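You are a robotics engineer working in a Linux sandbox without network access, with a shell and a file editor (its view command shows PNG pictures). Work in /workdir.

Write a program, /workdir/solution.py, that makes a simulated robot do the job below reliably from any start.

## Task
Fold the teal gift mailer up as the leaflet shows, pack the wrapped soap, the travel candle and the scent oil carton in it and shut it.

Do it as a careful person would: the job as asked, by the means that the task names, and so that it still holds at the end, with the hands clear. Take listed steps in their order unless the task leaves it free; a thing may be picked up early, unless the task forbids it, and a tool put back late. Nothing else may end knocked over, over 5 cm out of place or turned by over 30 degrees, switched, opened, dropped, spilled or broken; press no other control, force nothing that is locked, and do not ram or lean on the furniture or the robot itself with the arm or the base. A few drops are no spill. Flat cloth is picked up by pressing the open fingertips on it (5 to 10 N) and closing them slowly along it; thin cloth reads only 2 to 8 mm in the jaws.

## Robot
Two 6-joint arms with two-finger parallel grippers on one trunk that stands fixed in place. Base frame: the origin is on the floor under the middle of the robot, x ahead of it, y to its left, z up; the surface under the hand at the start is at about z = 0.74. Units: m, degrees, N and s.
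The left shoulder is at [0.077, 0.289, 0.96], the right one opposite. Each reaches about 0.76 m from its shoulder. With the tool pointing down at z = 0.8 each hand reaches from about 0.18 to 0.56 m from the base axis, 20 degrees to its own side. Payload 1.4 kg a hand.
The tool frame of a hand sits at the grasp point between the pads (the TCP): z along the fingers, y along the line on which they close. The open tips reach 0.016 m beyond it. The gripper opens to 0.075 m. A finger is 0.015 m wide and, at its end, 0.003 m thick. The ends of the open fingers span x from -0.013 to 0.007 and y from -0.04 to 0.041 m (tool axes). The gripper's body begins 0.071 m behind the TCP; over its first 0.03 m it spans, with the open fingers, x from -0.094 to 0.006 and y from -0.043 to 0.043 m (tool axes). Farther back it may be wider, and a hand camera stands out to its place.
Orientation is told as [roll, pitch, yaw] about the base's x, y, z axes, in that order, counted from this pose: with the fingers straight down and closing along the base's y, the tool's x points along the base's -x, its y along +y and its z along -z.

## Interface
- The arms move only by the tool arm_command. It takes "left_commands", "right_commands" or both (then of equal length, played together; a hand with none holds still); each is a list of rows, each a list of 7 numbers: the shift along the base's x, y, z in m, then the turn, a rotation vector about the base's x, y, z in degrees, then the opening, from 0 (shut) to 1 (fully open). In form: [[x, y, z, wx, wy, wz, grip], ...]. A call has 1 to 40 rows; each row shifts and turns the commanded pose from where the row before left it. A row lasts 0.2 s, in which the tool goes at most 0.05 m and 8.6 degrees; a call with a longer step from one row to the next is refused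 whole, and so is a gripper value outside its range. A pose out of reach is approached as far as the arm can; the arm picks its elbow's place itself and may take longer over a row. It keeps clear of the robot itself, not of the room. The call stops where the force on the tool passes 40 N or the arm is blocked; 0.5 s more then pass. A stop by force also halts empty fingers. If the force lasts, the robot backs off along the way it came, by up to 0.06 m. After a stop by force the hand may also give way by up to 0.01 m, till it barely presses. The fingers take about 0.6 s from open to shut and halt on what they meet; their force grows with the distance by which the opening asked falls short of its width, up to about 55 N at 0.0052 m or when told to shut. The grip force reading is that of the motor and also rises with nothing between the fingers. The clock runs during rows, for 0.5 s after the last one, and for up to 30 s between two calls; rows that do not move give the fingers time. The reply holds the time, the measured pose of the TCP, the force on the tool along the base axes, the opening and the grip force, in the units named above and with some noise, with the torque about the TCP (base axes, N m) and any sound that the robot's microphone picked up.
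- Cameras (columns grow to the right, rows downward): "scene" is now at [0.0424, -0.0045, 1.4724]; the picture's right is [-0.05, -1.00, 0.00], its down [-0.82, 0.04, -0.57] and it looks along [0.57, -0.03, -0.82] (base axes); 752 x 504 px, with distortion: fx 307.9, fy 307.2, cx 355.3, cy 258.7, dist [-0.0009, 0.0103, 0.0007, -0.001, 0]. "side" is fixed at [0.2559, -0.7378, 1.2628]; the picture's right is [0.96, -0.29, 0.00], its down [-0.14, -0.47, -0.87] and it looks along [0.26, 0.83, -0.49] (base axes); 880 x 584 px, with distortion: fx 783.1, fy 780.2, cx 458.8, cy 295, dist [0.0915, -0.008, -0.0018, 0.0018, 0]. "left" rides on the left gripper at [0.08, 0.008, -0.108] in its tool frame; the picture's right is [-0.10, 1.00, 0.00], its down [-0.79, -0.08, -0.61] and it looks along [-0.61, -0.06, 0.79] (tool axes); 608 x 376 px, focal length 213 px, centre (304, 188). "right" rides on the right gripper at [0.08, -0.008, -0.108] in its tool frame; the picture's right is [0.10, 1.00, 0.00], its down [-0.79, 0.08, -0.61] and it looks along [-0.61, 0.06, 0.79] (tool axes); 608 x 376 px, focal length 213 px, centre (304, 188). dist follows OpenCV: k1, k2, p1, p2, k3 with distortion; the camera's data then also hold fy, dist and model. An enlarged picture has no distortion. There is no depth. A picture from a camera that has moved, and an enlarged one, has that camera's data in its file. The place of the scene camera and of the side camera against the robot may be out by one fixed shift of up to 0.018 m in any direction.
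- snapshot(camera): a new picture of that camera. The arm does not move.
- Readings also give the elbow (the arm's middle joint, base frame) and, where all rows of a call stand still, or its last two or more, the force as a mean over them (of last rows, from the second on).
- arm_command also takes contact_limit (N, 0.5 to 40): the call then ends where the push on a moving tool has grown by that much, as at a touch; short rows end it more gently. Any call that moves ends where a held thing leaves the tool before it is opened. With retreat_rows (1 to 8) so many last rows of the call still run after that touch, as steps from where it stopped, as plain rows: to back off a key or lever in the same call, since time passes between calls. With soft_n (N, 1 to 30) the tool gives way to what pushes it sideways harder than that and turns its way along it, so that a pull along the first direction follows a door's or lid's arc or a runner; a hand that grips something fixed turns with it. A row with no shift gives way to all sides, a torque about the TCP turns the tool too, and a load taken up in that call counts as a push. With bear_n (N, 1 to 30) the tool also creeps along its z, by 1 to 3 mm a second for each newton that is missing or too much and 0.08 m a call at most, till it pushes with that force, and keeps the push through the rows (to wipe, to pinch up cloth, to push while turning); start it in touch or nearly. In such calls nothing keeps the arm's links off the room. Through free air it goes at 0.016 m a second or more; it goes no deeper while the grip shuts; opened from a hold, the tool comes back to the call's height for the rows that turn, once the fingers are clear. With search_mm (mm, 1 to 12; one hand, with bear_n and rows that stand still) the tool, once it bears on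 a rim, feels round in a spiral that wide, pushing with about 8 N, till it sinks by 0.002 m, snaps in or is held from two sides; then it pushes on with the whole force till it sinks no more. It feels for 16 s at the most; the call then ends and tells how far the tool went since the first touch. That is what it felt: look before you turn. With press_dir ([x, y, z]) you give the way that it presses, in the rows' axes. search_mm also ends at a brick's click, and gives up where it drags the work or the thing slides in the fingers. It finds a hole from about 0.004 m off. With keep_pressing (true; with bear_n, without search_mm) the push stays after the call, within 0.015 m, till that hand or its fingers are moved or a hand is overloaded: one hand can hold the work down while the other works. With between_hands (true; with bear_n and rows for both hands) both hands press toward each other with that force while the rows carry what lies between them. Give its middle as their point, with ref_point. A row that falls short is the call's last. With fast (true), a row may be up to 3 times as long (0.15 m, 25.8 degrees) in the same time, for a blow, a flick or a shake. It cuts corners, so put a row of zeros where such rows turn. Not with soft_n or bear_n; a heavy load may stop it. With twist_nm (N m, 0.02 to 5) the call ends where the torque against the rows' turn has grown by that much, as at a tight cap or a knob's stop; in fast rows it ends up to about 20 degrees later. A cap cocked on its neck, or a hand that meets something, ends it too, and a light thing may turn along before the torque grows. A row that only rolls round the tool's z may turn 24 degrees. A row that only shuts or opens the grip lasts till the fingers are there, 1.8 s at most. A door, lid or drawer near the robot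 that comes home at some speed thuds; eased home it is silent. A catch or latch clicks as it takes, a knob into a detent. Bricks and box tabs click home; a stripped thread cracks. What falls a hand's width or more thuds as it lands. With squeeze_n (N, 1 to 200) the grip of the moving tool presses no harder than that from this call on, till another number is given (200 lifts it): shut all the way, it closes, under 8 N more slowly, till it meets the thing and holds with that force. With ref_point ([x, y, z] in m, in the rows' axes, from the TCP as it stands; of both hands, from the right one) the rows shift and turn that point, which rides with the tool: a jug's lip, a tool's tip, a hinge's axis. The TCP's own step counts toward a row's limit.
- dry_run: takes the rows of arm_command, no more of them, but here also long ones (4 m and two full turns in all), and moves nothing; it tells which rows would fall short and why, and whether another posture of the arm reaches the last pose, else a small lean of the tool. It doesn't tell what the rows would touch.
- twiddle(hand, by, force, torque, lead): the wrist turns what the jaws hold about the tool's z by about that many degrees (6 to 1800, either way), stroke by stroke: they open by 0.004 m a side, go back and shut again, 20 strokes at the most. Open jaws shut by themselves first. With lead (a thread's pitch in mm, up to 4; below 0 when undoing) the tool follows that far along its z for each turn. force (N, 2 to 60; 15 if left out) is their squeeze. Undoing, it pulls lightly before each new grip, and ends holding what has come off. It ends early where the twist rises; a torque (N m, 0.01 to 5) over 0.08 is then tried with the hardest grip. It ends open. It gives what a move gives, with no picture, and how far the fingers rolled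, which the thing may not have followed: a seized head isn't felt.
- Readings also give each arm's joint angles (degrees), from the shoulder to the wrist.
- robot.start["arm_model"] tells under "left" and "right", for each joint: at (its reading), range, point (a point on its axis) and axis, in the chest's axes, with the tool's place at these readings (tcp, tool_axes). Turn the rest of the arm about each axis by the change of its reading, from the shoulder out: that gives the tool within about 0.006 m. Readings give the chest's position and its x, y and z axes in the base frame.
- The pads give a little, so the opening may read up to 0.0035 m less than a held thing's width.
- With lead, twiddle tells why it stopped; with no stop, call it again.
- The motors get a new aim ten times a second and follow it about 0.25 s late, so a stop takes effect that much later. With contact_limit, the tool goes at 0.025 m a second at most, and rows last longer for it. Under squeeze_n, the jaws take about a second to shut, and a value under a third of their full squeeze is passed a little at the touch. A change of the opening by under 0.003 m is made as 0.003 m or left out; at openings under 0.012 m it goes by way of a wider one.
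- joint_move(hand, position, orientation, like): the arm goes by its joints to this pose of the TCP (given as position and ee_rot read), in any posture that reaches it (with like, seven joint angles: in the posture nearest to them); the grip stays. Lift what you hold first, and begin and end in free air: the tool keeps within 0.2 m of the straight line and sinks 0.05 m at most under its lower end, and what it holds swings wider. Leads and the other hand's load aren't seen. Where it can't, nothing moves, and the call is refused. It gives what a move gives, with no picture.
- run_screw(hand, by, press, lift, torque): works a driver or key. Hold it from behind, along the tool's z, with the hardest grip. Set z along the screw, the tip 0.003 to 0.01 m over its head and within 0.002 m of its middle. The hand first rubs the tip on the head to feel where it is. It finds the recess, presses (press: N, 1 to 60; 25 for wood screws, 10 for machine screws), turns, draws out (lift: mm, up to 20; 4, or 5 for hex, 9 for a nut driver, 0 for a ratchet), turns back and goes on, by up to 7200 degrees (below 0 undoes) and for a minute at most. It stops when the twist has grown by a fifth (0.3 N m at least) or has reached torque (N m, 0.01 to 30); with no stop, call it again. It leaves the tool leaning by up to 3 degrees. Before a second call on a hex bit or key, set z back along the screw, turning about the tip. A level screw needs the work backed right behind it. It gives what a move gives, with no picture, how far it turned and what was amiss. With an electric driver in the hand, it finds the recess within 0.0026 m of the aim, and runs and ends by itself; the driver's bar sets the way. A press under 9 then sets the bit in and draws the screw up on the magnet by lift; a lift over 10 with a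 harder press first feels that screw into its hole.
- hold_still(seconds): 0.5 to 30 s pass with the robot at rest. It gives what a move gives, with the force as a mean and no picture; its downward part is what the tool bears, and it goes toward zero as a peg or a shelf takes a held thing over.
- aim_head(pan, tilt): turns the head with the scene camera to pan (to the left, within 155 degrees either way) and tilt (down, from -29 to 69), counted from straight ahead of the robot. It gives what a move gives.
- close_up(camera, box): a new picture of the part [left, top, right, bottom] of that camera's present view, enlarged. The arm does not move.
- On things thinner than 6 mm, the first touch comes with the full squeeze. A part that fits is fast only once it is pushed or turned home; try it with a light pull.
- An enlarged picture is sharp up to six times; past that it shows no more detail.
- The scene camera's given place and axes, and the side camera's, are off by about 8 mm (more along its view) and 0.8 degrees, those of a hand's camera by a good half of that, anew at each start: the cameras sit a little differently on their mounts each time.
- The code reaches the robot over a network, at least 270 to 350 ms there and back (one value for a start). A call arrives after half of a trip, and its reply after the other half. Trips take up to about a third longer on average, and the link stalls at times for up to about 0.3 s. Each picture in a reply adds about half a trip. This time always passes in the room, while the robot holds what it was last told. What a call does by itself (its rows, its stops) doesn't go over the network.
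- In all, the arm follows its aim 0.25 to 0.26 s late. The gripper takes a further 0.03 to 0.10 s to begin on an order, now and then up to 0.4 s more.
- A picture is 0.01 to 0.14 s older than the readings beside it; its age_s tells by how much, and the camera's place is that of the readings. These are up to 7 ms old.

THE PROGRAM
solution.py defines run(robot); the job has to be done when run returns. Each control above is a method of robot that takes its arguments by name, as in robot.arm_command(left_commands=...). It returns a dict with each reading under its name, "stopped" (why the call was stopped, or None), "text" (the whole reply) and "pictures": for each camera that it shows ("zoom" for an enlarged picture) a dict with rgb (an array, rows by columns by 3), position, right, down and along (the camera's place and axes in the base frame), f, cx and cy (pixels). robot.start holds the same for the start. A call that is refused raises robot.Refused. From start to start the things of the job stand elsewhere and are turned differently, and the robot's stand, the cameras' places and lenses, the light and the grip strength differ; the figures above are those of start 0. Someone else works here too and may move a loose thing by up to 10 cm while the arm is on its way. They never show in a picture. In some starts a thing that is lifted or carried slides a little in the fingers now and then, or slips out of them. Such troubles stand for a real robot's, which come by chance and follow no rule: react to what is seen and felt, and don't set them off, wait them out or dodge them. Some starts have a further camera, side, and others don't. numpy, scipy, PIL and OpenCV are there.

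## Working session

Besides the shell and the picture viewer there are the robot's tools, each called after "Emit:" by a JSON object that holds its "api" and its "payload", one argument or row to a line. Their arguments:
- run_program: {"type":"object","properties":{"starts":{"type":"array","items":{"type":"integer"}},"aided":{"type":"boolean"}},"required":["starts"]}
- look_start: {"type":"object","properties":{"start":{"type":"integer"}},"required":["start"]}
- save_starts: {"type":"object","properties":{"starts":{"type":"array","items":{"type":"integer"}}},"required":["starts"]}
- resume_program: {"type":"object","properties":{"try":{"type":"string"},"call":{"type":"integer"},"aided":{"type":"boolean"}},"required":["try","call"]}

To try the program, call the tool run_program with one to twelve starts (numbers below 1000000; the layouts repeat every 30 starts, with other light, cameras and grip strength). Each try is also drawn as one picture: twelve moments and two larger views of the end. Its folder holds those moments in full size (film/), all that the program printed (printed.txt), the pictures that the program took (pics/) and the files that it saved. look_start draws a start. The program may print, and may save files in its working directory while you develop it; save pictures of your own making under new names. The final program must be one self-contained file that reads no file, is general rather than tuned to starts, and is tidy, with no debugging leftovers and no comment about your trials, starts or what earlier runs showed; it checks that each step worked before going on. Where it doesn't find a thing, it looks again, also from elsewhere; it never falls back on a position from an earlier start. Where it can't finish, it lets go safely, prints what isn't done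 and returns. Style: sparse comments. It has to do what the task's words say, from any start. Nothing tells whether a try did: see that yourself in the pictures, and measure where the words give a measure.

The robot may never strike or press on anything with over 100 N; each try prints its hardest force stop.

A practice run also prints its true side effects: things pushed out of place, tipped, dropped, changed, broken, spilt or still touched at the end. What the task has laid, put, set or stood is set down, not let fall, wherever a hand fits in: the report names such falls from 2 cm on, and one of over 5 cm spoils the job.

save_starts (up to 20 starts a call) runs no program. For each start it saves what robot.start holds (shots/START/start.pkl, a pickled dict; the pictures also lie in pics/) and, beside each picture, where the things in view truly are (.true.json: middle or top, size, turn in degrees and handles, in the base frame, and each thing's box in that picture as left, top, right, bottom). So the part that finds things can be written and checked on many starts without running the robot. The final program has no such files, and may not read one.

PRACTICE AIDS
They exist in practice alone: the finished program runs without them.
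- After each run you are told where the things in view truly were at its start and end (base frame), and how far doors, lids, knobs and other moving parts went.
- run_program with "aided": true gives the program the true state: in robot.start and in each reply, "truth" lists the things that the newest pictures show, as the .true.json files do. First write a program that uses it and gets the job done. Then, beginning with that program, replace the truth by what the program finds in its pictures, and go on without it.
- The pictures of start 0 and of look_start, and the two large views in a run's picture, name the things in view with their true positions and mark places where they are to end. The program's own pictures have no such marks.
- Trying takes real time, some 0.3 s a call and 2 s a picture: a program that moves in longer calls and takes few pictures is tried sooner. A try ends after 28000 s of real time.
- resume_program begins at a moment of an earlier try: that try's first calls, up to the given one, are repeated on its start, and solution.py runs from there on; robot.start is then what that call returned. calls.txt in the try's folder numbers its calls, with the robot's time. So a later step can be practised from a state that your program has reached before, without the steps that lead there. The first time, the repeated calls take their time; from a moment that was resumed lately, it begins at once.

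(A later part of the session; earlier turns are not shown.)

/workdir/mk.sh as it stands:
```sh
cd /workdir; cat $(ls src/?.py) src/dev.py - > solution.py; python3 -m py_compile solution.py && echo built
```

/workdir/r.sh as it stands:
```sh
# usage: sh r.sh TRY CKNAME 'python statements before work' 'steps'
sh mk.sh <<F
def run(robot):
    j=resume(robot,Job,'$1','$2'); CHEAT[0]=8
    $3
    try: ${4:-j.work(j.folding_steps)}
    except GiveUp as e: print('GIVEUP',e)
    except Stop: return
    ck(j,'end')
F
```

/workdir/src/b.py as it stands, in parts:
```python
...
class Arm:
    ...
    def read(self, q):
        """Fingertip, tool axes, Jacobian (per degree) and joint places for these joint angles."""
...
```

```bash
cd /workdir && cat src/j.py src/k.py src/dev.py
```

```text
# ---------------------------------------------------------------- shutting

# How the hand stands (swing toward the robot, rise over the table) at each angle of a wing.
WING_STROKE = [(0, 8, 30), (60, 20, 32), (90, 25, 35), (120, 40, 38), (160, 60, 40)]
# The angles of lid and tuck flap on their way into the box.
TUCKING = [(4, 60), (10, 82), (20, 98), (34, 106), (48, 110), (60, 110), (68, 108), (76, 102)]


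class Closer(Packer):
    def at_wing(self, side, angle, rest, extra=0.0, clear=0.0):
        name, (angles, *leans) = ('wing', side), np.array(WING_STROKE).T
        rot = self.mailer.rot @ slant(side, *(np.interp(angle, angles, lean) for lean in leans))
        push = moment(name, angle, rest) / 38
        shape = self.mailer.folded({name: angle, 'lid': self.mailer.angles['lid'] + 3 * push * cos(angle)})
        return behind(shape, name, (160, 120 * side), rot, push + extra, 0, clear)

    def fold_wing(self, side, peak=163):
        m = self.mailer
        self.grip_wall(-side, 12)
        rest = m.angles['wing', side]
        start, after = self.at_wing(side, rest - 8, rest, clear=10), max(rest, rest_after(peak))
        self.travel(side, start.but(-60 * start.rot[:, 2]), height=130)
        self.hands.move({side: start}, step=20)
        self.sweep(side, lambda a, extra: self.at_wing(side, a, rest, extra),
                   np.linspace(rest, peak, int((peak - rest) / 28) + 2), most=1.5)
        tr(self, 'peak', side, -side, fresh=True)  # dev
        ways = [self.at_wing(side, after + k * (peak - after), after, 0, clear)
                for k, clear in ((0.7, 0), (0.4, 2), (0.1, 6), (-0.15, 10))]
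        self.hands.move({side: ways + [ways[-1].but(m.way(-20, 70 * side, 30))]}, step=20)
        self.let_go_wall(-side)
        m.angles['wing', side] = after

    def on_tuck(self, side, angle, aside, reach=12.0, push=0.0):
        """Jaws astride the tuck flap, come from its free edge."""
        m = self.mailer
        axes, shift = m.folded({'tuck': angle}).frames()['tuck']
        rot = axes @ turn(EY, 90) @ posture(0, side * aside, -90 * side)
        return Way(axes @ vec(212.3 + reach, 25 * side, CARD / 2) + shift, rot, 0,
                   m.way(push / 104, 0, 0), m.way(0, -push, 0))

    def fold_tuck(self, peak=72):
        m, hands, rest = self.mailer, self.hands, self.mailer.angles['tuck']

        def ways(side, aside):
            return [self.on_tuck(side, rest, aside, 65), self.on_tuck(side, peak, aside, 12, 160)]

        side, aside = max(((s, a) for s in SIDES for a in (35, 45)),
                          key=lambda option: min(map(hands.arms[option[0]].margin, ways(*option))))
        self.grip_wall(-side, 12)
        self.travel(side, self.on_tuck(side, rest, aside, 65).but(gap=30), height=240)
        hands.move({side: self.on_tuck(side, rest, aside).but(gap=30)}, step=15)
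        hands.move({side: self.on_tuck(side, rest, aside).but(gap=6)}, rest=3)
        tr(self, f'astride {hands.gap(side):.1f}', side, fresh=True)  # dev
        for a in np.linspace(rest, peak, 5)[1:]:
            hands.move({side: self.on_tuck(side, a, aside, 12, moment('tuck', a, rest)).but(gap=6)}, step=12)
            tr(self, f'tuck {a:.0f}', side, fresh=True)  # dev
        after = rest_after(peak)
        hands.move({side: [self.on_tuck(side, a, aside, 12, moment('tuck', a, after)).but(gap=6)
                           for a in np.linspace(peak, after, 4)]}, step=12)
        hands.move({side: [self.on_tuck(side, after, aside, reach).but(gap=30) for reach in (12, 12, 75)]}, step=15)
        self.let_go_wall(-side)
        m.angles['tuck'] = after

    def over_corner(self, side, lid, tuck, rest, aside):
        """One fingertip on the tuck flap and the other on the lid."""
        m = self.mailer
        shape, rot = m.folded({'lid': lid, 'tuck': tuck}), m.rot @ posture(8, side * aside, -90 * side)
        reach = np.interp(lid, (20, 60, 76), (38, 28, 18))
        front = behind(shape, 'tuck', (212.3 + reach, 20 * side), rot, moment('tuck', tuck, rest) / reach)
        across, (axes, shift) = rot[:, 1] * np.sign(rot[:, 1] @ m.way(1, 0, 0)), shape.frames()['lid']
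        gap = min(FULL_GAP, ((front.tip - shift) @ axes[:, 2] + jut(rot, axes[:, 2])) / -(across @ axes[:, 2]))
        lever = (axes @ vec(108.7, 0, 0) + shift - front.tip)
        lacking = moment('lid', lid, 0) + np.cross(lever, front.force) @ m.way(0, -1, 0)
        return front.but(across * gap / 2, gap=gap,
                         force=front.force + np.interp(lid, (20, 45), (0, 1)) * lacking / 45 * axes[:, 2])

    def tuck_in(self):
        m, hands, rest = self.mailer, self.hands, self.mailer.angles['tuck']
        side, aside = max(((s, a) for s in SIDES for a in (30, 42)), key=lambda option: min(
            hands.arms[option[0]].margin(self.over_corner(option[0], *step, rest, option[1]))
            for step in (TUCKING[0], TUCKING[-1])))
        start = self.over_corner(side, m.angles['lid'], rest, rest, aside).but(force=0 * EZ)
        self.travel(side, start.but(12 * EZ), height=240)
        extra = np.zeros(3)
        for step in TUCKING:
            way = self.over_corner(side, *step, rest, aside)
            for _ in range(3):
                hands.move({side: way.but(force=way.force + extra)}, step=8)
                lag = way.tip - hands.tip(side)
                extra = np.clip(extra + 0.15 * lag, -4, 4)
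                tr(self, f'{step} gap {way.gap:.0f} lag {lag @ m.rot} extra {extra @ m.rot}', side, fresh=True)  # dev
                if np.linalg.norm(lag) < 5:
                    break

    def press_lid(self):
        pass


# ---------------------------------------------------------------- the job

# Places that suit the arms: y, then x and heading.
FOLDING_PLACES = [(90, 413, 5), (150, 415, 7), (200, 408, 11), (240, 397, 14), (280, 388, 18)]
PACKING_PLACES = [(40, 415, 0), (200, 420, 4)]


class Job(Closer):
    def folding_steps(self):
        m, angles = self.mailer, self.mailer.angles
        for side in (RIGHT, LEFT):
            if self.tabs[side] == 1:
                yield 2, None, self.seat_side, side
        if all(self.tabs.values()):
            return
        if self.route(FOLDING_PLACES, 16):
            yield 3 + 3 * self.tabs[RIGHT], None, self.slide, FOLDING_PLACES, 16
        if angles['front'] < (17 if angles['back'] < 25 else 13):
            yield 5, 'the front wall does not come up', self.pry_front
        if angles['back'] < 25:
            yield 4, 'the back wall does not come up', self.raise_back
        for name, fold in (('front', self.fold_front), ('back', self.fold_back)):
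            if angles[name] < 68:
                yield 4, f'the {name} wall does not stay up', fold
        for side in (RIGHT, LEFT):
            if self.tabs[side]:
                continue
            if m.rolled(side) > 250:
                yield 3, 'a side wall does not lock', self.seat_side, side
            least = min(angles['front ear', side], angles['back ear', side])
            if least < 82 and angles['outer', side] < 20:
                yield (2, None, self.fold_ears, side) if least > 70 else (5, 'an ear does not stay in', self.fold_ears, side)
            if min(angles['front'], angles['back']) < 81 and side == RIGHT:
                yield 2, None, self.square_walls
            if m.rolled(side) < 6:
                yield 4, 'a side wall does not come up', self.pry_side, side
            yield 5, 'a side wall does not lock', self.roll_side, side

    def packing_steps(self):
        if self.route(PACKING_PLACES, 45):
            yield 2, None, self.slide, PACKING_PLACES, 45
        dev_goods(self)  # dev
        for good in sorted(self.goods, key=lambda g: (not g.round, np.linalg.norm(g.foot - self.hands.arms[RIGHT].points[0]))):
            if not self.packed(good):
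                yield 6, f'the {good.name} is not in the box', self.pack, good

    def closing_steps(self):
        angles = self.mailer.angles
        for side in (RIGHT, LEFT):
            if angles['wing', side] < 82:
                yield 3, 'a wing does not stay in', self.fold_wing, side
        if angles['tuck'] < 22:
            yield 3, 'the tuck flap does not stay bent', self.fold_tuck
        yield 1, None, self.tuck_in

    def slide(self, ideal, room):
        route = self.route(ideal, room)
        say('   route', route[0], route[-1], len(route))  # dev
        if self.mailer.rolled(RIGHT) > 250:
            self.slide_box(route)
        else:
            self.slide_blank(route)

    def work(self, steps):
        """Do the first step that is wanted and has tries left, look, and go on till none is wanted.
        A step is its number of tries, what is wrong if they fail (None if it can be left), and what to call."""
        tries = Counter()
        self.look(self.mailer)
        while True:
            for most, fault, action, *args in steps():
                key = action.__name__, repr(args)
                if tries[key] < most:
                    break
                if fault:
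                    raise GiveUp(fault)
            else:
                return
            tries[key] += 1
            before, self.untouched = self.mailer.folded({}), True
            dev_step(self, key, tries[key])  # dev
            try:
                action(*args)
                self.park(*SIDES)
            except Halted as why:
                say('   HALTED', why)  # dev
                self.get_clear()
            self.look(before)
# ======== dev harness
import pickle, os, glob, time
np.set_printoptions(suppress=True, precision=1, linewidth=220)
def say(*a): print(*[round(float(x),1) if isinstance(x,(float,np.floating)) else x for x in a])
class Counted:
    def __init__(s,robot,n=0): s._r=robot; s.start=robot.start; s.Refused=robot.Refused; s.n=n; s.truth={t['name']:t for t in robot.start.get('truth',[])}; s.clock=0; s.last={}
    def __getattr__(s,k):
        f=getattr(s._r,k)
        def g(**kw):
            s.n+=1; r=f(**kw); s.clock=r.get('clock',s.clock); s.last=r
            s.truth.update({t['name']:t for t in r.get('truth',[])})
            odd=[f'{a}: {v}'[:200] for a,v in r.items() if a not in ('stopped','text','clock','chest position','chest axes','head pan, tilt','truth','pictures') and not a.startswith(('left_','right_')) and 'joints allow' not in a and 'stops so far' not in a and not a.startswith('stopped')]
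            pass
            if (odd or r.get('stopped')) and k not in('dry_run','snapshot','close_up'): print('  !',s.n,k,r.get('stopped'),odd)
            return r
        return g
def plain(o): return {k:v for k,v in vars(o).items() if k not in('robot','hands','arms','scene','mailer','rgb','teal','card','table','goods','last_look')}
def ck(j,name):
    st={k:v for k,v in j.hands.state.items() if k!='pictures'}
    pickle.dump(dict(n=j.robot.n,job=plain(j),hands={**plain(j.hands),'state':st,'goals':{s:vars(w) for s,w in j.hands.goals.items()}},arms={s:plain(a) for s,a in j.hands.arms.items()},scene=plain(j.scene),mailer=plain(j.mailer),table=plain(j.table),goods=[plain(g) for g in getattr(j,'goods',[])],truth=j.robot.truth),open(f'ck_{name}.pkl','wb'))
    print(f'== {name} call {j.robot.n} t={j.robot.clock:.0f}')
def new(cls,d): o=cls.__new__(cls); vars(o).update(d); return o
def resume(robot,cls,tr,name):
    d=pickle.load(open(f'/workdir/runs/{tr}/ck_{name}.pkl','rb')); r=Counted(robot,d['n']); r.truth={**d['truth'],**r.truth}
    j=new(cls,d['job']); j.robot=r; j.hands=new(Hands,d['hands']); j.hands.robot=r; vars(j.hands).setdefault('goals',{}); j.hands.arms={s:new(Arm,a) for s,a in d['arms'].items()}
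    for a in j.hands.arms.values(): a.limits=np.maximum(a.range.T+[[2],[-2]],vec(-180,-180,STRAIGHT_ELBOW,-180,-180,-180))
    j.hands.goals={s:new(Way,w) for s,w in j.hands.goals.items()}
    vars(j).setdefault('tabs',{1:0,-1:0}); j.scene=new(View,d['scene']); j.mailer=new(Mailer,d['mailer'])
    if 'table' in d: j.table=new(Table,d['table'])
    if d.get('goods'): j.goods=[new(Good,g) for g in d['goods']]
    return j
TN={'front':'front wall','back':'back wall','lid':'lid','tuck':'tuck flap'}
for _s in SIDES:
    for _a,_b in (('front ear','front ear'),('back ear','back ear'),('outer','outer wall'),('top','wall top'),('inner','inner wall'),('wing','lid wing')): TN[_a,_s]=NAME[_s]+' '+_b
def short(n): return n if isinstance(n,str) else NAME[n[1]][0].upper()+''.join(w[:2] for w in n[0].split())
def true_angles(j): return {k:j.robot.truth['teal gift mailer '+v]['now'] for k,v in TN.items() if 'teal gift mailer '+v in j.robot.truth}
def true_place(j):
    m=j.robot.truth['teal gift mailer']; return vec(1e3*m['centre'][0],1e3*m['centre'][1],m['yaw']+90)
def fmt(a): return ' '.join(f'{short(k)}={v:.0f}' for k,v in a.items() if abs(v)>1.6)
from scipy.spatial import cKDTree
def hand_cloud(gap):
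    P=[]
    for s in np.r_[0:30:3,30:82:5]:
        x0=np.interp(s,[0,47,70],[-8,-48,-94]); y1=np.interp(s,[0,26,69],[2.2,7,24.5])
        for x in np.linspace(x0,6.5,max(3,int((6.5-x0)/5))):
            for y in (0,y1): P+=[(x,gap/2+y,16-s),(x,-gap/2-y,16-s)]
    for s in (81,98,115):
        for x in np.linspace(-97,7,12):
            for y in np.linspace(-43,43,10): P.append((x,y,16-s))
    for s in range(115,270,12):
        for a in range(0,360,20): P.append((-44+(30 if s<210 else 42)*cos(a),(30 if s<210 else 42)*sin(a),16-s))
    for k in np.linspace(0,1,8): P+=[(7+70*k,y,16-112-25*k) for y in(-10,10)]
    for x in (72,92,112):
        for y in(-24,0,24):
            for s in(120,140,160): P.append((x,y,16-s))
    return np.array(P)-TIP
def cloud(w): return hand_cloud(w.gap)@w.rot.T+w.tip
def hand_gap(a,b): return cKDTree(cloud(a)).query(cloud(b))[0].min()
def panel_gaps(w,m,below=8,smin=0):
    C=cloud(w); C=C[-(C-w.tip)@w.rot[:,2]>=smin]; out={}
    for n,(R,t) in m.frames().items():
        p=PANELS[n]; L=(C-t)@R; d=np.hypot(np.maximum((L[:,:2]@p.normals.T-p.limits).max(1),0),np.maximum(abs(L[:,2]-CARD/2)-CARD/2,0))
        if d.min()<below: out[short(n)]=(round(float(d.min()),1),int(-(C[d.argmin()]-w.tip)@w.rot[:,2]))
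    return out
def now(j,s): return Way(*j.hands.pose(s),j.hands.gap(s))
VERBOSE=[1]; SHOWN={}
def news(j):
    a=true_angles(j); out={k:v for k,v in a.items() if abs(v-SHOWN.get(k,0))>0.8}; SHOWN.update(out)
    return ' '.join(f'{short(k)}={v:.0f}' for k,v in out.items())
def tr(j,tag,*sides,fresh=False):
    if not VERBOSE[0]: return
    m=j.mailer; h=j.hands; hg=hand_gap(*[Way(*h.told[s],h.gaps[s]) for s in SIDES])
    if fresh and j.robot.truth: j.picture_of(m)
    print(' ',tag,' '.join(f'{NAME[s][0]}:{m.local(h.tip(s)).round()} F{h.force(s)@m.rot}' for s in sides),'|',news(j),'|',true_place(j) if j.robot.truth and fresh else '',f'HANDS {hg:.0f}' if hg<40 else '')
def trace(j,tag,side,way):
    if VERBOSE[0]>1: tr(j,f'{tag} lag {(way.tip-j.hands.tip(side))@j.mailer.rot}',side,fresh=VERBOSE[0]>2)
def true_good(j,g):
    t=j.robot.truth[g.name]; off=j.offset
    g.foot=vec(1e3*t['centre'][0]+off[0],1e3*t['centre'][1]+off[1],1e3*t['foot_top_z'][0]); g.heading=t['yaw']+off[2]
STOP=[None]; CHEAT=[0]
class Stop(Exception): pass
def dev_step(j,key,n):
    name=key[0]+''.join(c for c in key[1][:24] if c.isalpha() or c=='-')[:8]+str(n)
    if name==STOP[0]: ck(j,name); raise Stop()
    ck(j,name)
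def fresh_angles(j):
    seen={t['name'] for t in j.robot.last.get('truth',[])}
    return {k:v for k,v in true_angles(j).items() if 'teal gift mailer '+TN[k] in seen}
def dev_keep(j,view,m,before,creases):
    d=dict(view=plain(view),rgb=view.rgb.astype('uint8'),place=m.place.copy(),prior=dict(m.angles),before=dict(before.angles),creases=creases)
    if j.robot.truth: d.update(true=true_angles(j),fresh=list(fresh_angles(j)),true_place=true_place(j))
    pickle.dump(d,open(f'look_{j.robot.n:03d}.pkl','wb'))
SEEN={}
def dev_seen(j,m,view,share,count):
    ch={k:v for k,v in m.angles.items() if abs(v-SEEN.get(k,0))>2.5}; SEEN.update(ch)
    out=f'  look {j.robot.n} {m.place} {share:.2f}/{count} '+' '.join(f'{short(k)}={v:.0f}' for k,v in ch.items())
    if j.robot.truth:
        ta=fresh_angles(j); bad={k:v for k,v in ta.items() if abs(v-m.angles[k])>3}
        out+=f' | off {m.place-true_place(j)} '+' '.join(f'{short(k)} {m.angles[k]:.0f}!={v:.0f}' for k,v in bad.items())
        if CHEAT[0]: m.angles.update({k:v for k,v in ta.items() if abs(v-m.angles[k])>CHEAT[0]})
    print(out)
def skeleton(j,s,w):
    a=j.hands.arms[s]; q=a.aim(w)[0]; _,_,J,P=a.true(q); ax=J[3:].T
    seg=[(P[2]+30*EZ,P[3]),(P[3]-25*ax[3],P[3]+25*ax[3]),(P[3],P[4]),(P[4]-40*ax[4],P[4]+25*ax[4]),(P[5],w.tip+w.rot@vec(-42,0,-125))]
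    return np.vstack([np.linspace(p,r,10) for p,r in seg])
def arm_gap(j,wl,wr):
    A,B=skeleton(j,LEFT,wl),skeleton(j,RIGHT,wr); D=np.linalg.norm(A[:,None]-B[None],axis=2)-76; i,k=np.unravel_index(D.argmin(),D.shape)
    x=min(cKDTree(A).query(cloud(wr))[0].min(),cKDTree(B).query(cloud(wl))[0].min())-38
    return f'{D.min():.0f}({i/10:.1f},{k/10:.1f})/{x:.0f}/{hand_gap(wl,wr):.0f}'
def wrist_gaps(j,s,w,m,below=20):
    C=skeleton(j,s,w)[10:40]; out={}
    for n,(R,t) in m.frames().items():
        p=PANELS[n]; L=(C-t)@R; d=np.hypot(np.maximum((L[:,:2]@p.normals.T-p.limits).max(1),0),abs(L[:,2]))-38
        if d.min()<below: out['w'+short(n)]=round(float(d.min()))
    return out
def goods_truth(j): return {n:t for n,t in j.robot.truth.items() if 'mailer ' not in n}
def dev_goods(j):
    v=j.enlarge([vec(x,y,TABLE) for x in (250,700) for y in(-430,j.mailer.place[1]+80)],0)
    pickle.dump(dict(view=plain(v),rgb=v.rgb.astype('uint8'),truth=goods_truth(j),place=j.mailer.place),open(f'goods_{j.robot.n:03d}.pkl','wb'))
    for g in j.goods: true_good(j,g)
    print('  goods',*[f"{j.mailer.local(g.foot)} {wrap(g.heading-j.mailer.place[2],180):.0f}/{j.robot.truth[g.name]['tilt']:.0f}" for g in j.goods if j.packed(g)])
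def dev_hand(j,g):
    h=j.hands; p=h.note(j.robot.snapshot(camera='right'))['pictures']['right']; s=Sighting(p,h.joints(RIGHT),h.reading(RIGHT),h.gap(RIGHT)); v=s.view; v.rot,v.eye=s.expected(h.arms[RIGHT])
    pickle.dump(dict(view=plain(v),rgb=v.rgb.astype('uint8'),truth=goods_truth(j),name=g.name),open(f'hand_{j.robot.n:03d}.pkl','wb'))
```

View /workdir/start0/pics/000_scene.png

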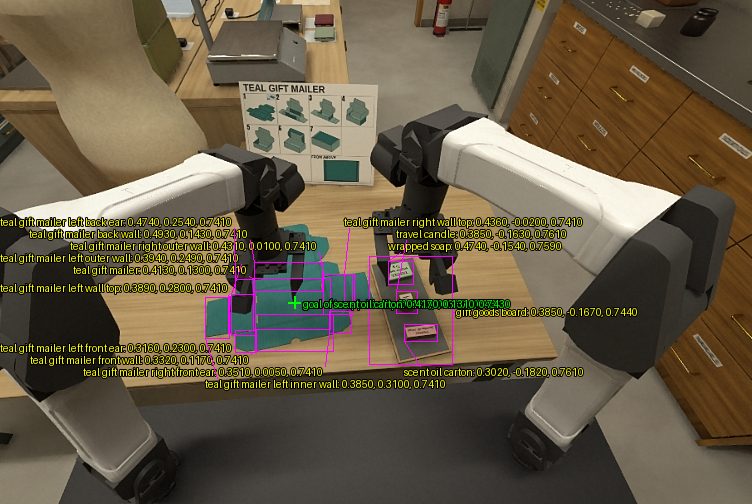

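```bash
cd /workdir && ls runs/053_start3 runs/053_start3/film | head -80; head -60 runs/053_start3/printed.txt | cut -c1-200; cat start0/pics/000_scene.true.json 2>/dev/null | head -50; cat mock.py off.py
```

```text
runs/053_start3:
calls.txt
ck_end.pkl
ck_fold_tuck1.pkl
ck_fold_wing-1.pkl
ck_fold_wing-2.pkl
ck_fold_wing-3.pkl
ck_fold_wing1.pkl
film
film.png
look_301.pkl
look_326.pkl
look_349.pkl
look_372.pkl
look_397.pkl
look_421.pkl
pics
printed.txt
solution.py

runs/053_start3/film:
00_609s.png
01_645s.png
02_680s.png
03_680s.png
04_717s.png
05_755s.png
06_795s.png
07_837s.png
08_882s.png
09_882s.png
10_931s.png
11_939s.png
  look 301 [406.7  58.4   1.4] 0.65/180 front=87 back=88 Lfrea=90 Lbaea=90 Lou=90 Lto=80 Lin=100 Lwi=8 Rfrea=90 Rbaea=90 Rou=90 Rto=80 Rin=100 | off [ 0.7 17.4  0.4] Rto 80!=85
== fold_wing-1 call 301 t=0
    a28 extra 0.2 lag [-2.1  0.   4.4] r:[  42. -119.  101.] F[-2.5  0.9  0.4] | front=89 back=89 lid=-1 Lfrea=90 Lbaea=90 Lou=90 Lto=81 Lin=100 Lwi=7 Rfrea=90 Rbaea=90 Rou=90 Rto=85 Rin=94 Rwi=15 | [
    a55 extra 0.9 lag [-9.3 -1.1 -3.6] r:[  35. -108.  109.] F[-3.   1.4 -0.1] | Rwi=22 | [403.  40.  -1.] 
    a82 extra 1.3 lag [-19.4   0.1  -8.6] r:[ 38. -92. 116.] F[-3.4  2.2 -0.6] | lid=12 Rwi=19 | [402.  40.  -1.] 
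    a109 extra 0.4 lag [-24.1   1.5 -13.4] r:[ 46. -74. 123.] F[-2.   2.6  0.2] | Rwi=32 | [401.  40.  -1.] 
    a136 extra 0.0 lag [-27.6  13.5 -11.8] r:[ 62. -69. 122.] F[-0.5  4.1 -0.5] | lid=10 Rwi=48 | [402.  41.  -1.] 
    a163 extra 0.0 lag [-30.5  26.8 -12.8] r:[ 81. -73. 121.] F[ 1.1  5.5 -2.1] | lid=5 Rwi=66 | [405.  43.   1.] 
  peak r:[ 81. -73. 121.] F[ 1.1  5.5 -2.1] l:[-12.  90.  37.] F[ -1.2   0.2 -10.7] |  | [405.  43.   1.] 
  look 326 [400.3  57.3  -1.4] 0.62/171 lid=3 Rwi=34 | off [ 1.3 17.3  0.6] Rto 80!=85
== fold_wing-2 call 326 t=768
    a60 extra 0.0 lag [10.3 -6.1  3.2] r:[   7. -101.  100.] F[-0.3 -0.1  0.7] | back=91 lid=1 Rwi=34 | [399.  39.  -2.] 
    a86 extra 0.0 lag [ 5.6 -5.6 -1. ] r:[  7. -84. 105.] F[0.6 1.2 0.3] | Rwi=40 | [399.  39.  -2.] 
    a111 extra 0.0 lag [-5.  -8.9 -7.7] r:[ 22. -62. 115.] F[-0.6 -1.3  1.5] | lid=-2 Rwi=31 | [400.  40.  -1.] 
    a137 extra 0.0 lag [-10.3  -5.5 -11.1] r:[ 39. -49. 119.] F[-0.6 -0.9  1. ] | Rwi=30 | [400.  40.  -1.] 
    a163 extra 0.0 lag [-11.6  -1.7 -11.7] r:[ 56. -44. 120.] F[ 0.3 -0.2  0.5] | lid=-4 | [400.  40.  -1.] 
  peak r:[ 56. -44. 120.] F[ 0.3 -0.2  0.5] l:[-13.  88.  37.] F[ -0.8   0.5 -10.3] |  | [400.  40.  -1.] 
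  look 349 [400.6  56.2  -1. ] 0.65/179 lid=0 Rwi=31 | off [ 0.6 16.2  0. ] Rto 80!=85
== fold_wing-3 call 349 t=809
    a57 extra 0.0 lag [ 6.6 -5.2  0.9] r:[  18. -103.  105.] F[-0.6  0.6  0.5] | back=89 lid=-1 Lto=82 Lin=98 Rwi=68 | [399.  39.  -1.] 
    a84 extra 0.0 lag [ 2.9 -4.5 -0.5] r:[ 16. -86. 108.] F[-0.3  0.8  0.5] | Rwi=91 | [399.  39.  -1.] 
    a110 extra 0.0 lag [-2.  -5.8 -2.6] r:[ 25. -66. 112.] F[0.2 0.1 1.1] | Rwi=122 | [399.  39.  -1.] 
    a137 extra 0.0 lag [-1.1 -2.  -0.3] r:[ 36. -53. 111.] F[1.3 0.6 0.5] | lid=-5 Rwi=144 | [399.  39.  -1.] 
    a163 extra 0.0 lag [-5.  -1.6 -6. ] r:[ 56. -44. 115.] F[ 1.6  0.2 -0.3] | lid=-7 Rwi=172 | [399.  39.  -1.] 
  peak r:[ 56. -44. 115.] F[ 1.6  0.2 -0.3] l:[-12.  88.  38.] F[ -0.8   0.4 -10.8] |  | [399.  39.  -1.] 
  look 372 [400.6  56.2  -0.9] 0.57/156 tuck=3 Lwi=12 Rwi=95 | off [ 1.6 17.2  0.1] Lin 100!=97 Lwi 12!=7 Rto 80!=85
== fold_wing1 call 372 t=850
    a37 extra 0.0 lag [2.3 2.1 0.9] l:[ 34. 115. 105.] F[-2.5 -0.7 -0.3] | lid=-1 Lin=97 Lwi=37 Rwi=84 | [399.  40.  -1.] 
    a62 extra 0.0 lag [4.  1.9 2. ] l:[ 21. 103. 104.] F[-0.7 -2.  -0.2] | Lwi=66 | [399.  40.  -1.] 
    a87 extra 0.0 lag [5.5 4.5 0.7] l:[ 15.  83. 107.] F[-0.5 -0.8  0. ] | Lwi=97 | [399.  40.  -1.] 
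    a113 extra 0.0 lag [ 2.2  5.3 -0.3] l:[ 23.  64. 110.] F[ 0.6 -0.3  0.7] | Lwi=124 | [399.  40.  -1.] 
    a138 extra 0.0 lag [0.4 2.7 0.7] l:[ 37.  52. 110.] F[ 1.1 -0.3  0.7] | lid=-4 Lwi=149 | [399.  40.  -1.] 
    a163 extra 0.0 lag [-0.9 -0.2 -1.5] l:[ 54.  46. 110.] F[ 3.  -1.1 -1.6] | lid=-6 Lwi=172 | [399.  40.  -1.] 
  peak l:[ 54.  46. 110.] F[ 3.  -1.1 -1.6] r:[ -9. -89.  42.] F[  0.2   0.1 -12.8] |  | [399.  40.  -1.] 
  look 397 [400.6  56.9  -0.9] 0.57/155 back=95 lid=-12 tuck=9 Lwi=95 | off [ 1.6 16.9  0.1] Lin 100!=97 Rto 80!=86 Rwi 95!=84
== fold_tuck1 call 397 t=893
  astride 6.0 r:[ 62. -23. 170.] F[-0.1 -0.4  0.5] | lid=-2 Lin=98 Lwi=89 | [399.  38.  -1.] 
  tuck 25 r:[ 60. -24. 170.] F[2.3 0.2 0.2] | tuck=12 | [399.  38.  -1.] 
  tuck 41 r:[ 58. -24. 170.] F[ 2.9  0.5 -0.1] | lid=-1 tuck=28 | [399.  38.  -1.] 
  tuck 56 r:[ 55. -23. 168.] F[ 1.3 -0.8  0.9] | back=88 tuck=44 | [399.  38.  -1.] 
  tuck 72 r:[ 54. -24. 167.] F[-1.2 -2.3  1.9] | tuck=61 | [399.  38.  -1.] 
  ! 416 arm_command stopped in row 7 (right hand): the held thing left the tool; the commanded pose is now the measured one []
  look 421 [401.2  55.3  -0.9] 0.61/158 back=91 lid=-5 tuck=34 Lwi=88 Rwi=82 | off [ 1.2 17.3  0.1] Rto 80!=86 Rin 100!=94
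GIVEUP a wing does not stay in
== end call 421 t=939
from off import *
class MockHands(Hands):
    g=8.8
    def __init__(s,robot): super().__init__(robot); s.log=[]; s.at={k:Way((250,k*440,920),DOWN) for k in SIDES}; s.tag=''
    def move(s,paths,step=35,rest=0,**o):
        paths={k:p if isinstance(p,list) else [p] for k,p in paths.items()}
        for i in range(max(map(len,paths.values()))):
            for k,p in paths.items():
                s.at[k]=p[min(i,len(p)-1)]; s.gaps[k]=s.at[k].gap
            for k in paths: s.log.append((s.tag,k,s.at[k],s.at[-k]))
    def pose(s,k): return s.at[k].tip,s.at[k].rot
    def gap(s,k): return s.g
    def trim(s,k): pass
    def force(s,k): return np.zeros(3)
import off
off.VERBOSE[0]=0; off.say=lambda *a:None; off.Station.confirm=lambda j:None
def mock(place,state={}):
    j=job(place); j.hands=MockHands(j.robot); j.mailer.angles.update(state); return j
def worst(j):
    out={}
    for i,(tag,k,w,_) in enumerate(j.hands.log):
        g=j.hands.arms[k].margin(w)
        if g<out.get(tag,(99,))[0]: out[tag]=(g,k,j.mailer.local(w.tip).round().astype(int).tolist())
    return out
def do(j,tag,f,*a):
    j.hands.tag=tag; f(*a); j.hands.tag='park'; j.hands.at={k:j.home(k) for k in SIDES}
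def make_box(j):
    m=j.mailer
    m.angles['front']=8; do(j,'pryF',j.pry_front); m.angles['front']=22
    do(j,'raise',j.raise_back); do(j,'front',j.fold_front); do(j,'back',j.fold_back)
    do(j,'earR',j.fold_ears,RIGHT,80); do(j,'earL',j.fold_ears,LEFT,80); do(j,'square',j.square_walls)
    for s in (RIGHT,LEFT): do(j,'pry'+NAME[s][0],j.pry_side,s); do(j,'roll'+NAME[s][0],j.roll_side,s)
BOX={'front':88,'back':88,**{(e,s):90 for e in('front ear','back ear','outer') for s in SIDES},**{('top',s):80 for s in SIDES},**{('inner',s):100 for s in SIDES}}
def shut(j):
    for s in SIDES: do(j,'wing'+NAME[s][0],j.fold_wing,s)
    do(j,'tuck',j.fold_tuck); do(j,'close',j.tuck_in)
import glob
for f in sorted(glob.glob('/workdir/src/?.py'))+['/workdir/src/dev.py']: exec(open(f).read())
class R0: pass
def job(place=(403,180,7),start=0,cls=None):
    r=R0(); r.start=pickle.load(open(f'/workdir/shots/{start}/start.pkl','rb')); r.truth={}
    j=(cls or Job)(r); j.mailer=Mailer(place); return j
def low(w): return round(cloud(w)[-(cloud(w)-w.tip)@w.rot[:,2]>20][:,2].min()-TABLE)
PL=((406,188,8),(430,240,5),(400,280,5),(400,90,5))
def depth(w,m,name,sign=1):
    R,t=m.frames()[name]; p=PANELS[name]; L=(cloud(w)-t)@R; ins=(L[:,:2]@p.normals.T-p.limits).max(1)<0
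    z=L[ins,2] if sign>0 else CARD-L[ins,2]
    z=z[z<40]
    return round(float(z.max())) if len(z) else -99
def review(j,side,fn,angles,state,name,places=PL,below=6):
    """fn(m,angle)->(mailer, Way)"""
    for a in angles:
        mg=[]
        for p in places:
            j.mailer=Mailer(p).folded(state); mm,w=fn(j.mailer,a); mg.append(round(j.hands.arms[side].margin(w)))
        g=panel_gaps(w,mm,below,12); g.pop(short(name),None)
        print(f'   {a}: {mg} low {low(w)} in {depth(w,mm,name)}',g)
def search(j,sides,fn,angles,state,backs,asides,rolls,places=PL,top=4,ignore=()):
    """fn(m,side,angle,rot)->(mailer,name,Way)"""
    for a in angles:
        res=[]
        for b in backs:
            for s in asides:
                for r in rolls:
                    side=sides[0]; m=Mailer(places[0]).folded(state); mm,name,w=fn(m,side,a,m.rot@posture(b,side*s,side*r))
                    g=panel_gaps(w,mm,20,14); [g.pop(short(n),None) for n in (name,*ignore)]
                    cl=min([v[0] for v in g.values()]+[20,low(w)]); d=depth(w,mm,name)
                    if cl<1 or d>14: continue
                    mg=99
                    for side in sides:
                        for p in places:
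                            if mg<0: break
                            m=Mailer(p).folded(state); w=fn(m,side,a,m.rot@posture(b,side*s,side*r))[2]; mg=min(mg,j.hands.arms[side].margin(w))
                    res.append((round(min(mg/1.5,cl,16-d)),(b,s,r),round(mg),round(cl),d))
        res.sort(key=lambda t:-t[0]); print(a,res[:top])
```

```bash
cd /workdir && python3 - <<'E'
import re
s=open('src/j.py').read()
s=s.replace('''                if np.linalg.norm(lag) < 5:
                    break

    def press_lid''','''                if np.linalg.norm(lag) < 5:
                    break
        dev_film(self)  # dev

    def press_lid''')
open('src/j.py','w').write(s)
s=open('src/dev.py').read()
s+='''def dev_film(j):
    try: j.robot.snapshot(camera='side')
    except Exception as e: pass
'''
open('src/dev.py','w').write(s)
E
sh r.sh 053_start3 end "j.mailer.angles.update({'back':89,'lid':-1,('wing',1):87,('wing',-1):84}); j.untouched=False" "j.tuck_in(); ck(j,'in'); j.lift_off(RIGHT,LEFT,height=60); tr(j,'off',RIGHT,fresh=True); dev_film(j)"
```

```text
built
```

Emit:
{"api": "resume_program", "payload": {
  "try": "053_start3",
  "call": 421,
  "aided": true
}}

```text
start 3: the program ran to its end; ended at 990 s after 45 calls; force stops 0; side effects: none; picture: runs/054_start3/film.png
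truly, at the start (base frame, m): teal gift mailer middle [0.424, 0.196, 0.741], turned -98.0 degrees; wrapped soap middle [0.323, -0.21, 0.759], turned -77.0 degrees; teal gift mailer inside top [0.428, 0.195, 0.743], turned -98.0 degrees; travel candle middle [0.413, -0.198, 0.761], turned -80.0 degrees; scent oil carton middle [0.495, -0.176, 0.761], turned -85.0 degrees; teal gift mailer right front ear middle [0.33, 0.094, 0.741], turned to -0.0 degrees (shut 90.0, open 0.0); teal gift mailer right outer wall middle [0.408, 0.076, 0.741], turned to -0.0 degrees (shut 90.0, open 0.0); teal gift mailer right wall top middle [0.404, 0.045, 0.741], turned to 0.0 degrees (shut 90.0, open 0.0); teal gift mailer front wall middle [0.344, 0.207, 0.741], turned to 0.0 degrees (shut 90.0, open 0.0); teal gift mailer right inner wall middle [0.4, 0.015, 0.741], turned to 0.0 degrees (shut 90.0, open 0.0); teal gift mailer right back ear middle [0.489, 0.073, 0.741], turned to 0.0 degrees (shut 90.0, open 0.0); teal gift mailer back wall middle [0.505, 0.185, 0.741], turned to -0.0 degrees (shut 90.0, open 0.0); teal gift mailer left front ear middle [0.36, 0.319, 0.741], turned to -0.0 degrees (shut 90.0, open 0.0); teal gift mailer left outer wall middle [0.44, 0.316, 0.741], turned to -0.0 degrees (shut 90.0, open 0.0); teal gift mailer right lid wing middle [0.572, 0.073, 0.741], turned to 0.0 degrees (shut 90.0, open 0.0); teal gift mailer left wall top middle [0.444, 0.346, 0.741], turned to 0.0 degrees (shut 90.0, open 0.0)
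truly, at the end (base frame, m): teal gift mailer middle [0.405, 0.044, 0.741], turned -92.0 degrees; wrapped soap middle [0.408, 0.046, 0.753], turned 0.0 degrees; teal gift mailer inside top [0.409, 0.043, 0.743], turned -92.0 degrees; travel candle middle [0.407, -0.003, 0.755], turned -18.0 degrees; scent oil carton middle [0.405, 0.097, 0.755], turned 177.0 degrees; teal gift mailer lid middle [0.416, 0.043, 0.828], turned to 51.3 degrees (shut 90.0, open 0.0); teal gift mailer tuck flap middle [0.351, 0.046, 0.863], turned to 30.3 degrees (shut 90.0, open 0.0); teal gift mailer right lid wing middle [0.4, -0.039, 0.813], turned to 88.5 degrees (shut 90.0, open 0.0); teal gift mailer right wall top middle [0.402, -0.047, 0.797], turned to 85.8 degrees (shut 90.0, open 0.0); teal gift mailer right inner wall middle [0.402, -0.043, 0.77], turned to 93.7 degrees (shut 90.0, open 0.0); teal gift mailer right outer wall middle [0.401, -0.05, 0.769], turned to 89.5 degrees (shut 90.0, open 0.0); teal gift mailer back wall middle [0.459, 0.041, 0.769], turned to 91.4 degrees (shut 90.0, open 0.0); teal gift mailer right front ear middle [0.371, -0.045, 0.768], turned to 89.5 degrees (shut 90.0, open 0.0); teal gift mailer front wall middle [0.351, 0.046, 0.769], turned to 89.6 degrees (shut 90.0, open 0.0); teal gift mailer left lid wing middle [0.407, 0.126, 0.813], turned to 88.7 degrees (shut 90.0, open 0.0); teal gift mailer left wall top middle [0.409, 0.134, 0.797], turned to 82.1 degrees (shut 90.0, open 0.0)
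truly, parts that move: teal gift mailer right front ear turns from 90 (shut) to 0 (open) degrees: -0 at the start, -0 to 89.5 on the way, 89.5 at the end; teal gift mailer right outer wall turns from 90 (shut) to 0 (open) degrees: -0 at the start, -0 to 89.6 on the way, 89.5 at the end; teal gift mailer right wall top turns from 90 (shut) to 0 (open) degrees: 0 at the start, 0 to 86 on the way, 85.8 at the end; teal gift mailer front wall turns from 90 (shut) to 0 (open) degrees: 0 at the start, 0 to 89.6 on the way, 89.6 at the end; teal gift mailer right inner wall turns from 90 (shut) to 0 (open) degrees: 0 at the start, 0 to 94.5 on the way, 93.7 at the end; teal gift mailer right back ear turns from 90 (shut) to 0 (open) degrees: 0 at the start, 0 to 89.5 on the way, 89.5 at the end; teal gift mailer back wall turns from 90 (shut) to 0 (open) degrees: -0 at the start, -0 to 91.4 on the way, 91.4 at the end; teal gift mailer left front ear turns from 90 (shut) to 0 (open) degrees: -0 at the start, -0 to 89.5 on the way, 89.5 at the end
] | lid=14 tuck=33 | [400.  37.  -1.] 
  (4, 60) gap 33 lag [-2.9 -0.1  5. ] extra [1.6 0.7 3.9] r:[ 38. -21. 178.] F[-0.7 -0.2  0.9] | lid=11 tuck=32 | [400.  37.  -1.] 
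  (10, 82) gap 40 lag [-21.   -6.3 -12.7] extra [-1.6 -0.3  2. ] r:[ 42. -15. 177.] F[-0.3 -0.1 -0.9] | lid=12 | [400.  37.  -1.] 
  (10, 82) gap 40 lag [ 1.9 -3.7  0.4] extra [-1.3 -0.8  2.1] r:[ 19. -18. 164.] F[-1.4 -1.3 -1.8] | lid=24 | [399.  37.  -2.] 
  (20, 98) gap 44 lag [-13.9  -0.6 -10.8] extra [-3.4 -0.9  0.5] r:[ 21. -21. 154.] F[ 0.2  0.6 -3.7] | lid=30 tuck=31 | [399.  37.  -2.] 
  (20, 98) gap 44 lag [10.9  6.3 13.4] extra [-1.7  0.   2.5] r:[ -4. -28. 130.] F[-0.6 -0.8 -1.4] | lid=48 Rwi=88 | [398.  37.  -2.] 
  (20, 98) gap 44 lag [5.4 2.9 6. ] extra [-0.9  0.5  3.4] r:[  1. -24. 137.] F[ 1.1  0.5 -0.8] | lid=43 | [398.  37.  -2.] 
  (34, 106) gap 44 lag [-7.1 -4.4 -7.3] extra [-2.  -0.2  2.3] r:[  2. -17. 129.] F[ 1.7  1.1 -2.2] | lid=50 | [406.  44.  -2.] 
  (34, 106) gap 44 lag [-3.4 -5.8 -4.1] extra [-2.5 -1.1  1.7] r:[ -2. -16. 125.] F[ 0.1 -1.  -2. ] | lid=53 | [406.  44.  -2.] 
  (34, 106) gap 44 lag [3.5 6.2 8.7] extra [-2.  -0.1  3. ] r:[ -9. -28. 113.] F[-0.  -0.5 -1.4] | lid=60 Lwi=88 | [406.  44.  -2.] 
  (48, 110) gap 48 lag [5.8 4.9 7.6] extra [-1.1  0.6  4. ] r:[-18. -27.  94.] F[ 0.6  0.4 -1.3] | lid=71 | [406.  44.  -2.] 
  (48, 110) gap 48 lag [-5.8 -3.7 -0.1] extra [-2.  0.  4.] r:[ -6. -18. 101.] F[-0.  -0.7  0.4] | lid=66 | [406.  44.  -2.] 
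  (48, 110) gap 48 lag [-5.7 -3.6 -0. ] extra [-2.8 -0.5  4. ] r:[ -7. -18. 101.] F[-1.1 -1.5  0.4] |  | [406.  44.  -2.] 
  (60, 110) gap 57 lag [-8.7 -1.8 -3.6] extra [-4.  -0.8  3.4] r:[ -5. -20.  88.] F[-0.1 -0.5 -1.3] | lid=75 | [406.  44.  -2.] 
  (60, 110) gap 57 lag [-3.2  0.4  1.5] extra [-4.  -0.7  3.7] r:[-11. -22.  83.] F[-0.9 -0.8 -1. ] | lid=78 | [406.  44.  -2.] 
  (68, 108) gap 61 lag [-3.5  2.3  1.8] extra [-4.  -0.4  3.9] r:[-11. -24.  74.] F[ 0.7 -0.5 -1.3] | lid=83 Rwi=88 | [405.  43.  -2.] 
  (76, 102) gap 72 lag [-29.2  -1.9 -13.5] extra [-4.  -0.6  1.9] r:[ 16. -21.  81.] F[ 1.1  0.3 -1.1] | lid=80 | [405.  44.  -2.] 
  (76, 102) gap 72 lag [-30.7   0.9  -9.4] extra [-4.  -0.4  0.5] r:[ 18. -23.  77.] F[ 0.1 -0.5 -1.3] | lid=82 | [405.  44.  -2.] 
  (76, 102) gap 72 lag [-30.5   2.3  -6.3] extra [-4.   0.  -0.5] r:[ 18. -25.  74.] F[-0.4 -0.9 -1.8] | lid=86 | [405.  44.  -2.] 
== in call 463 t=986
  off r:[ 18. -24. 130.] F[-0.4 -0.9  1.4] | lid=51 | [405.  44.  -2.] 
== end call 466 t=989
```

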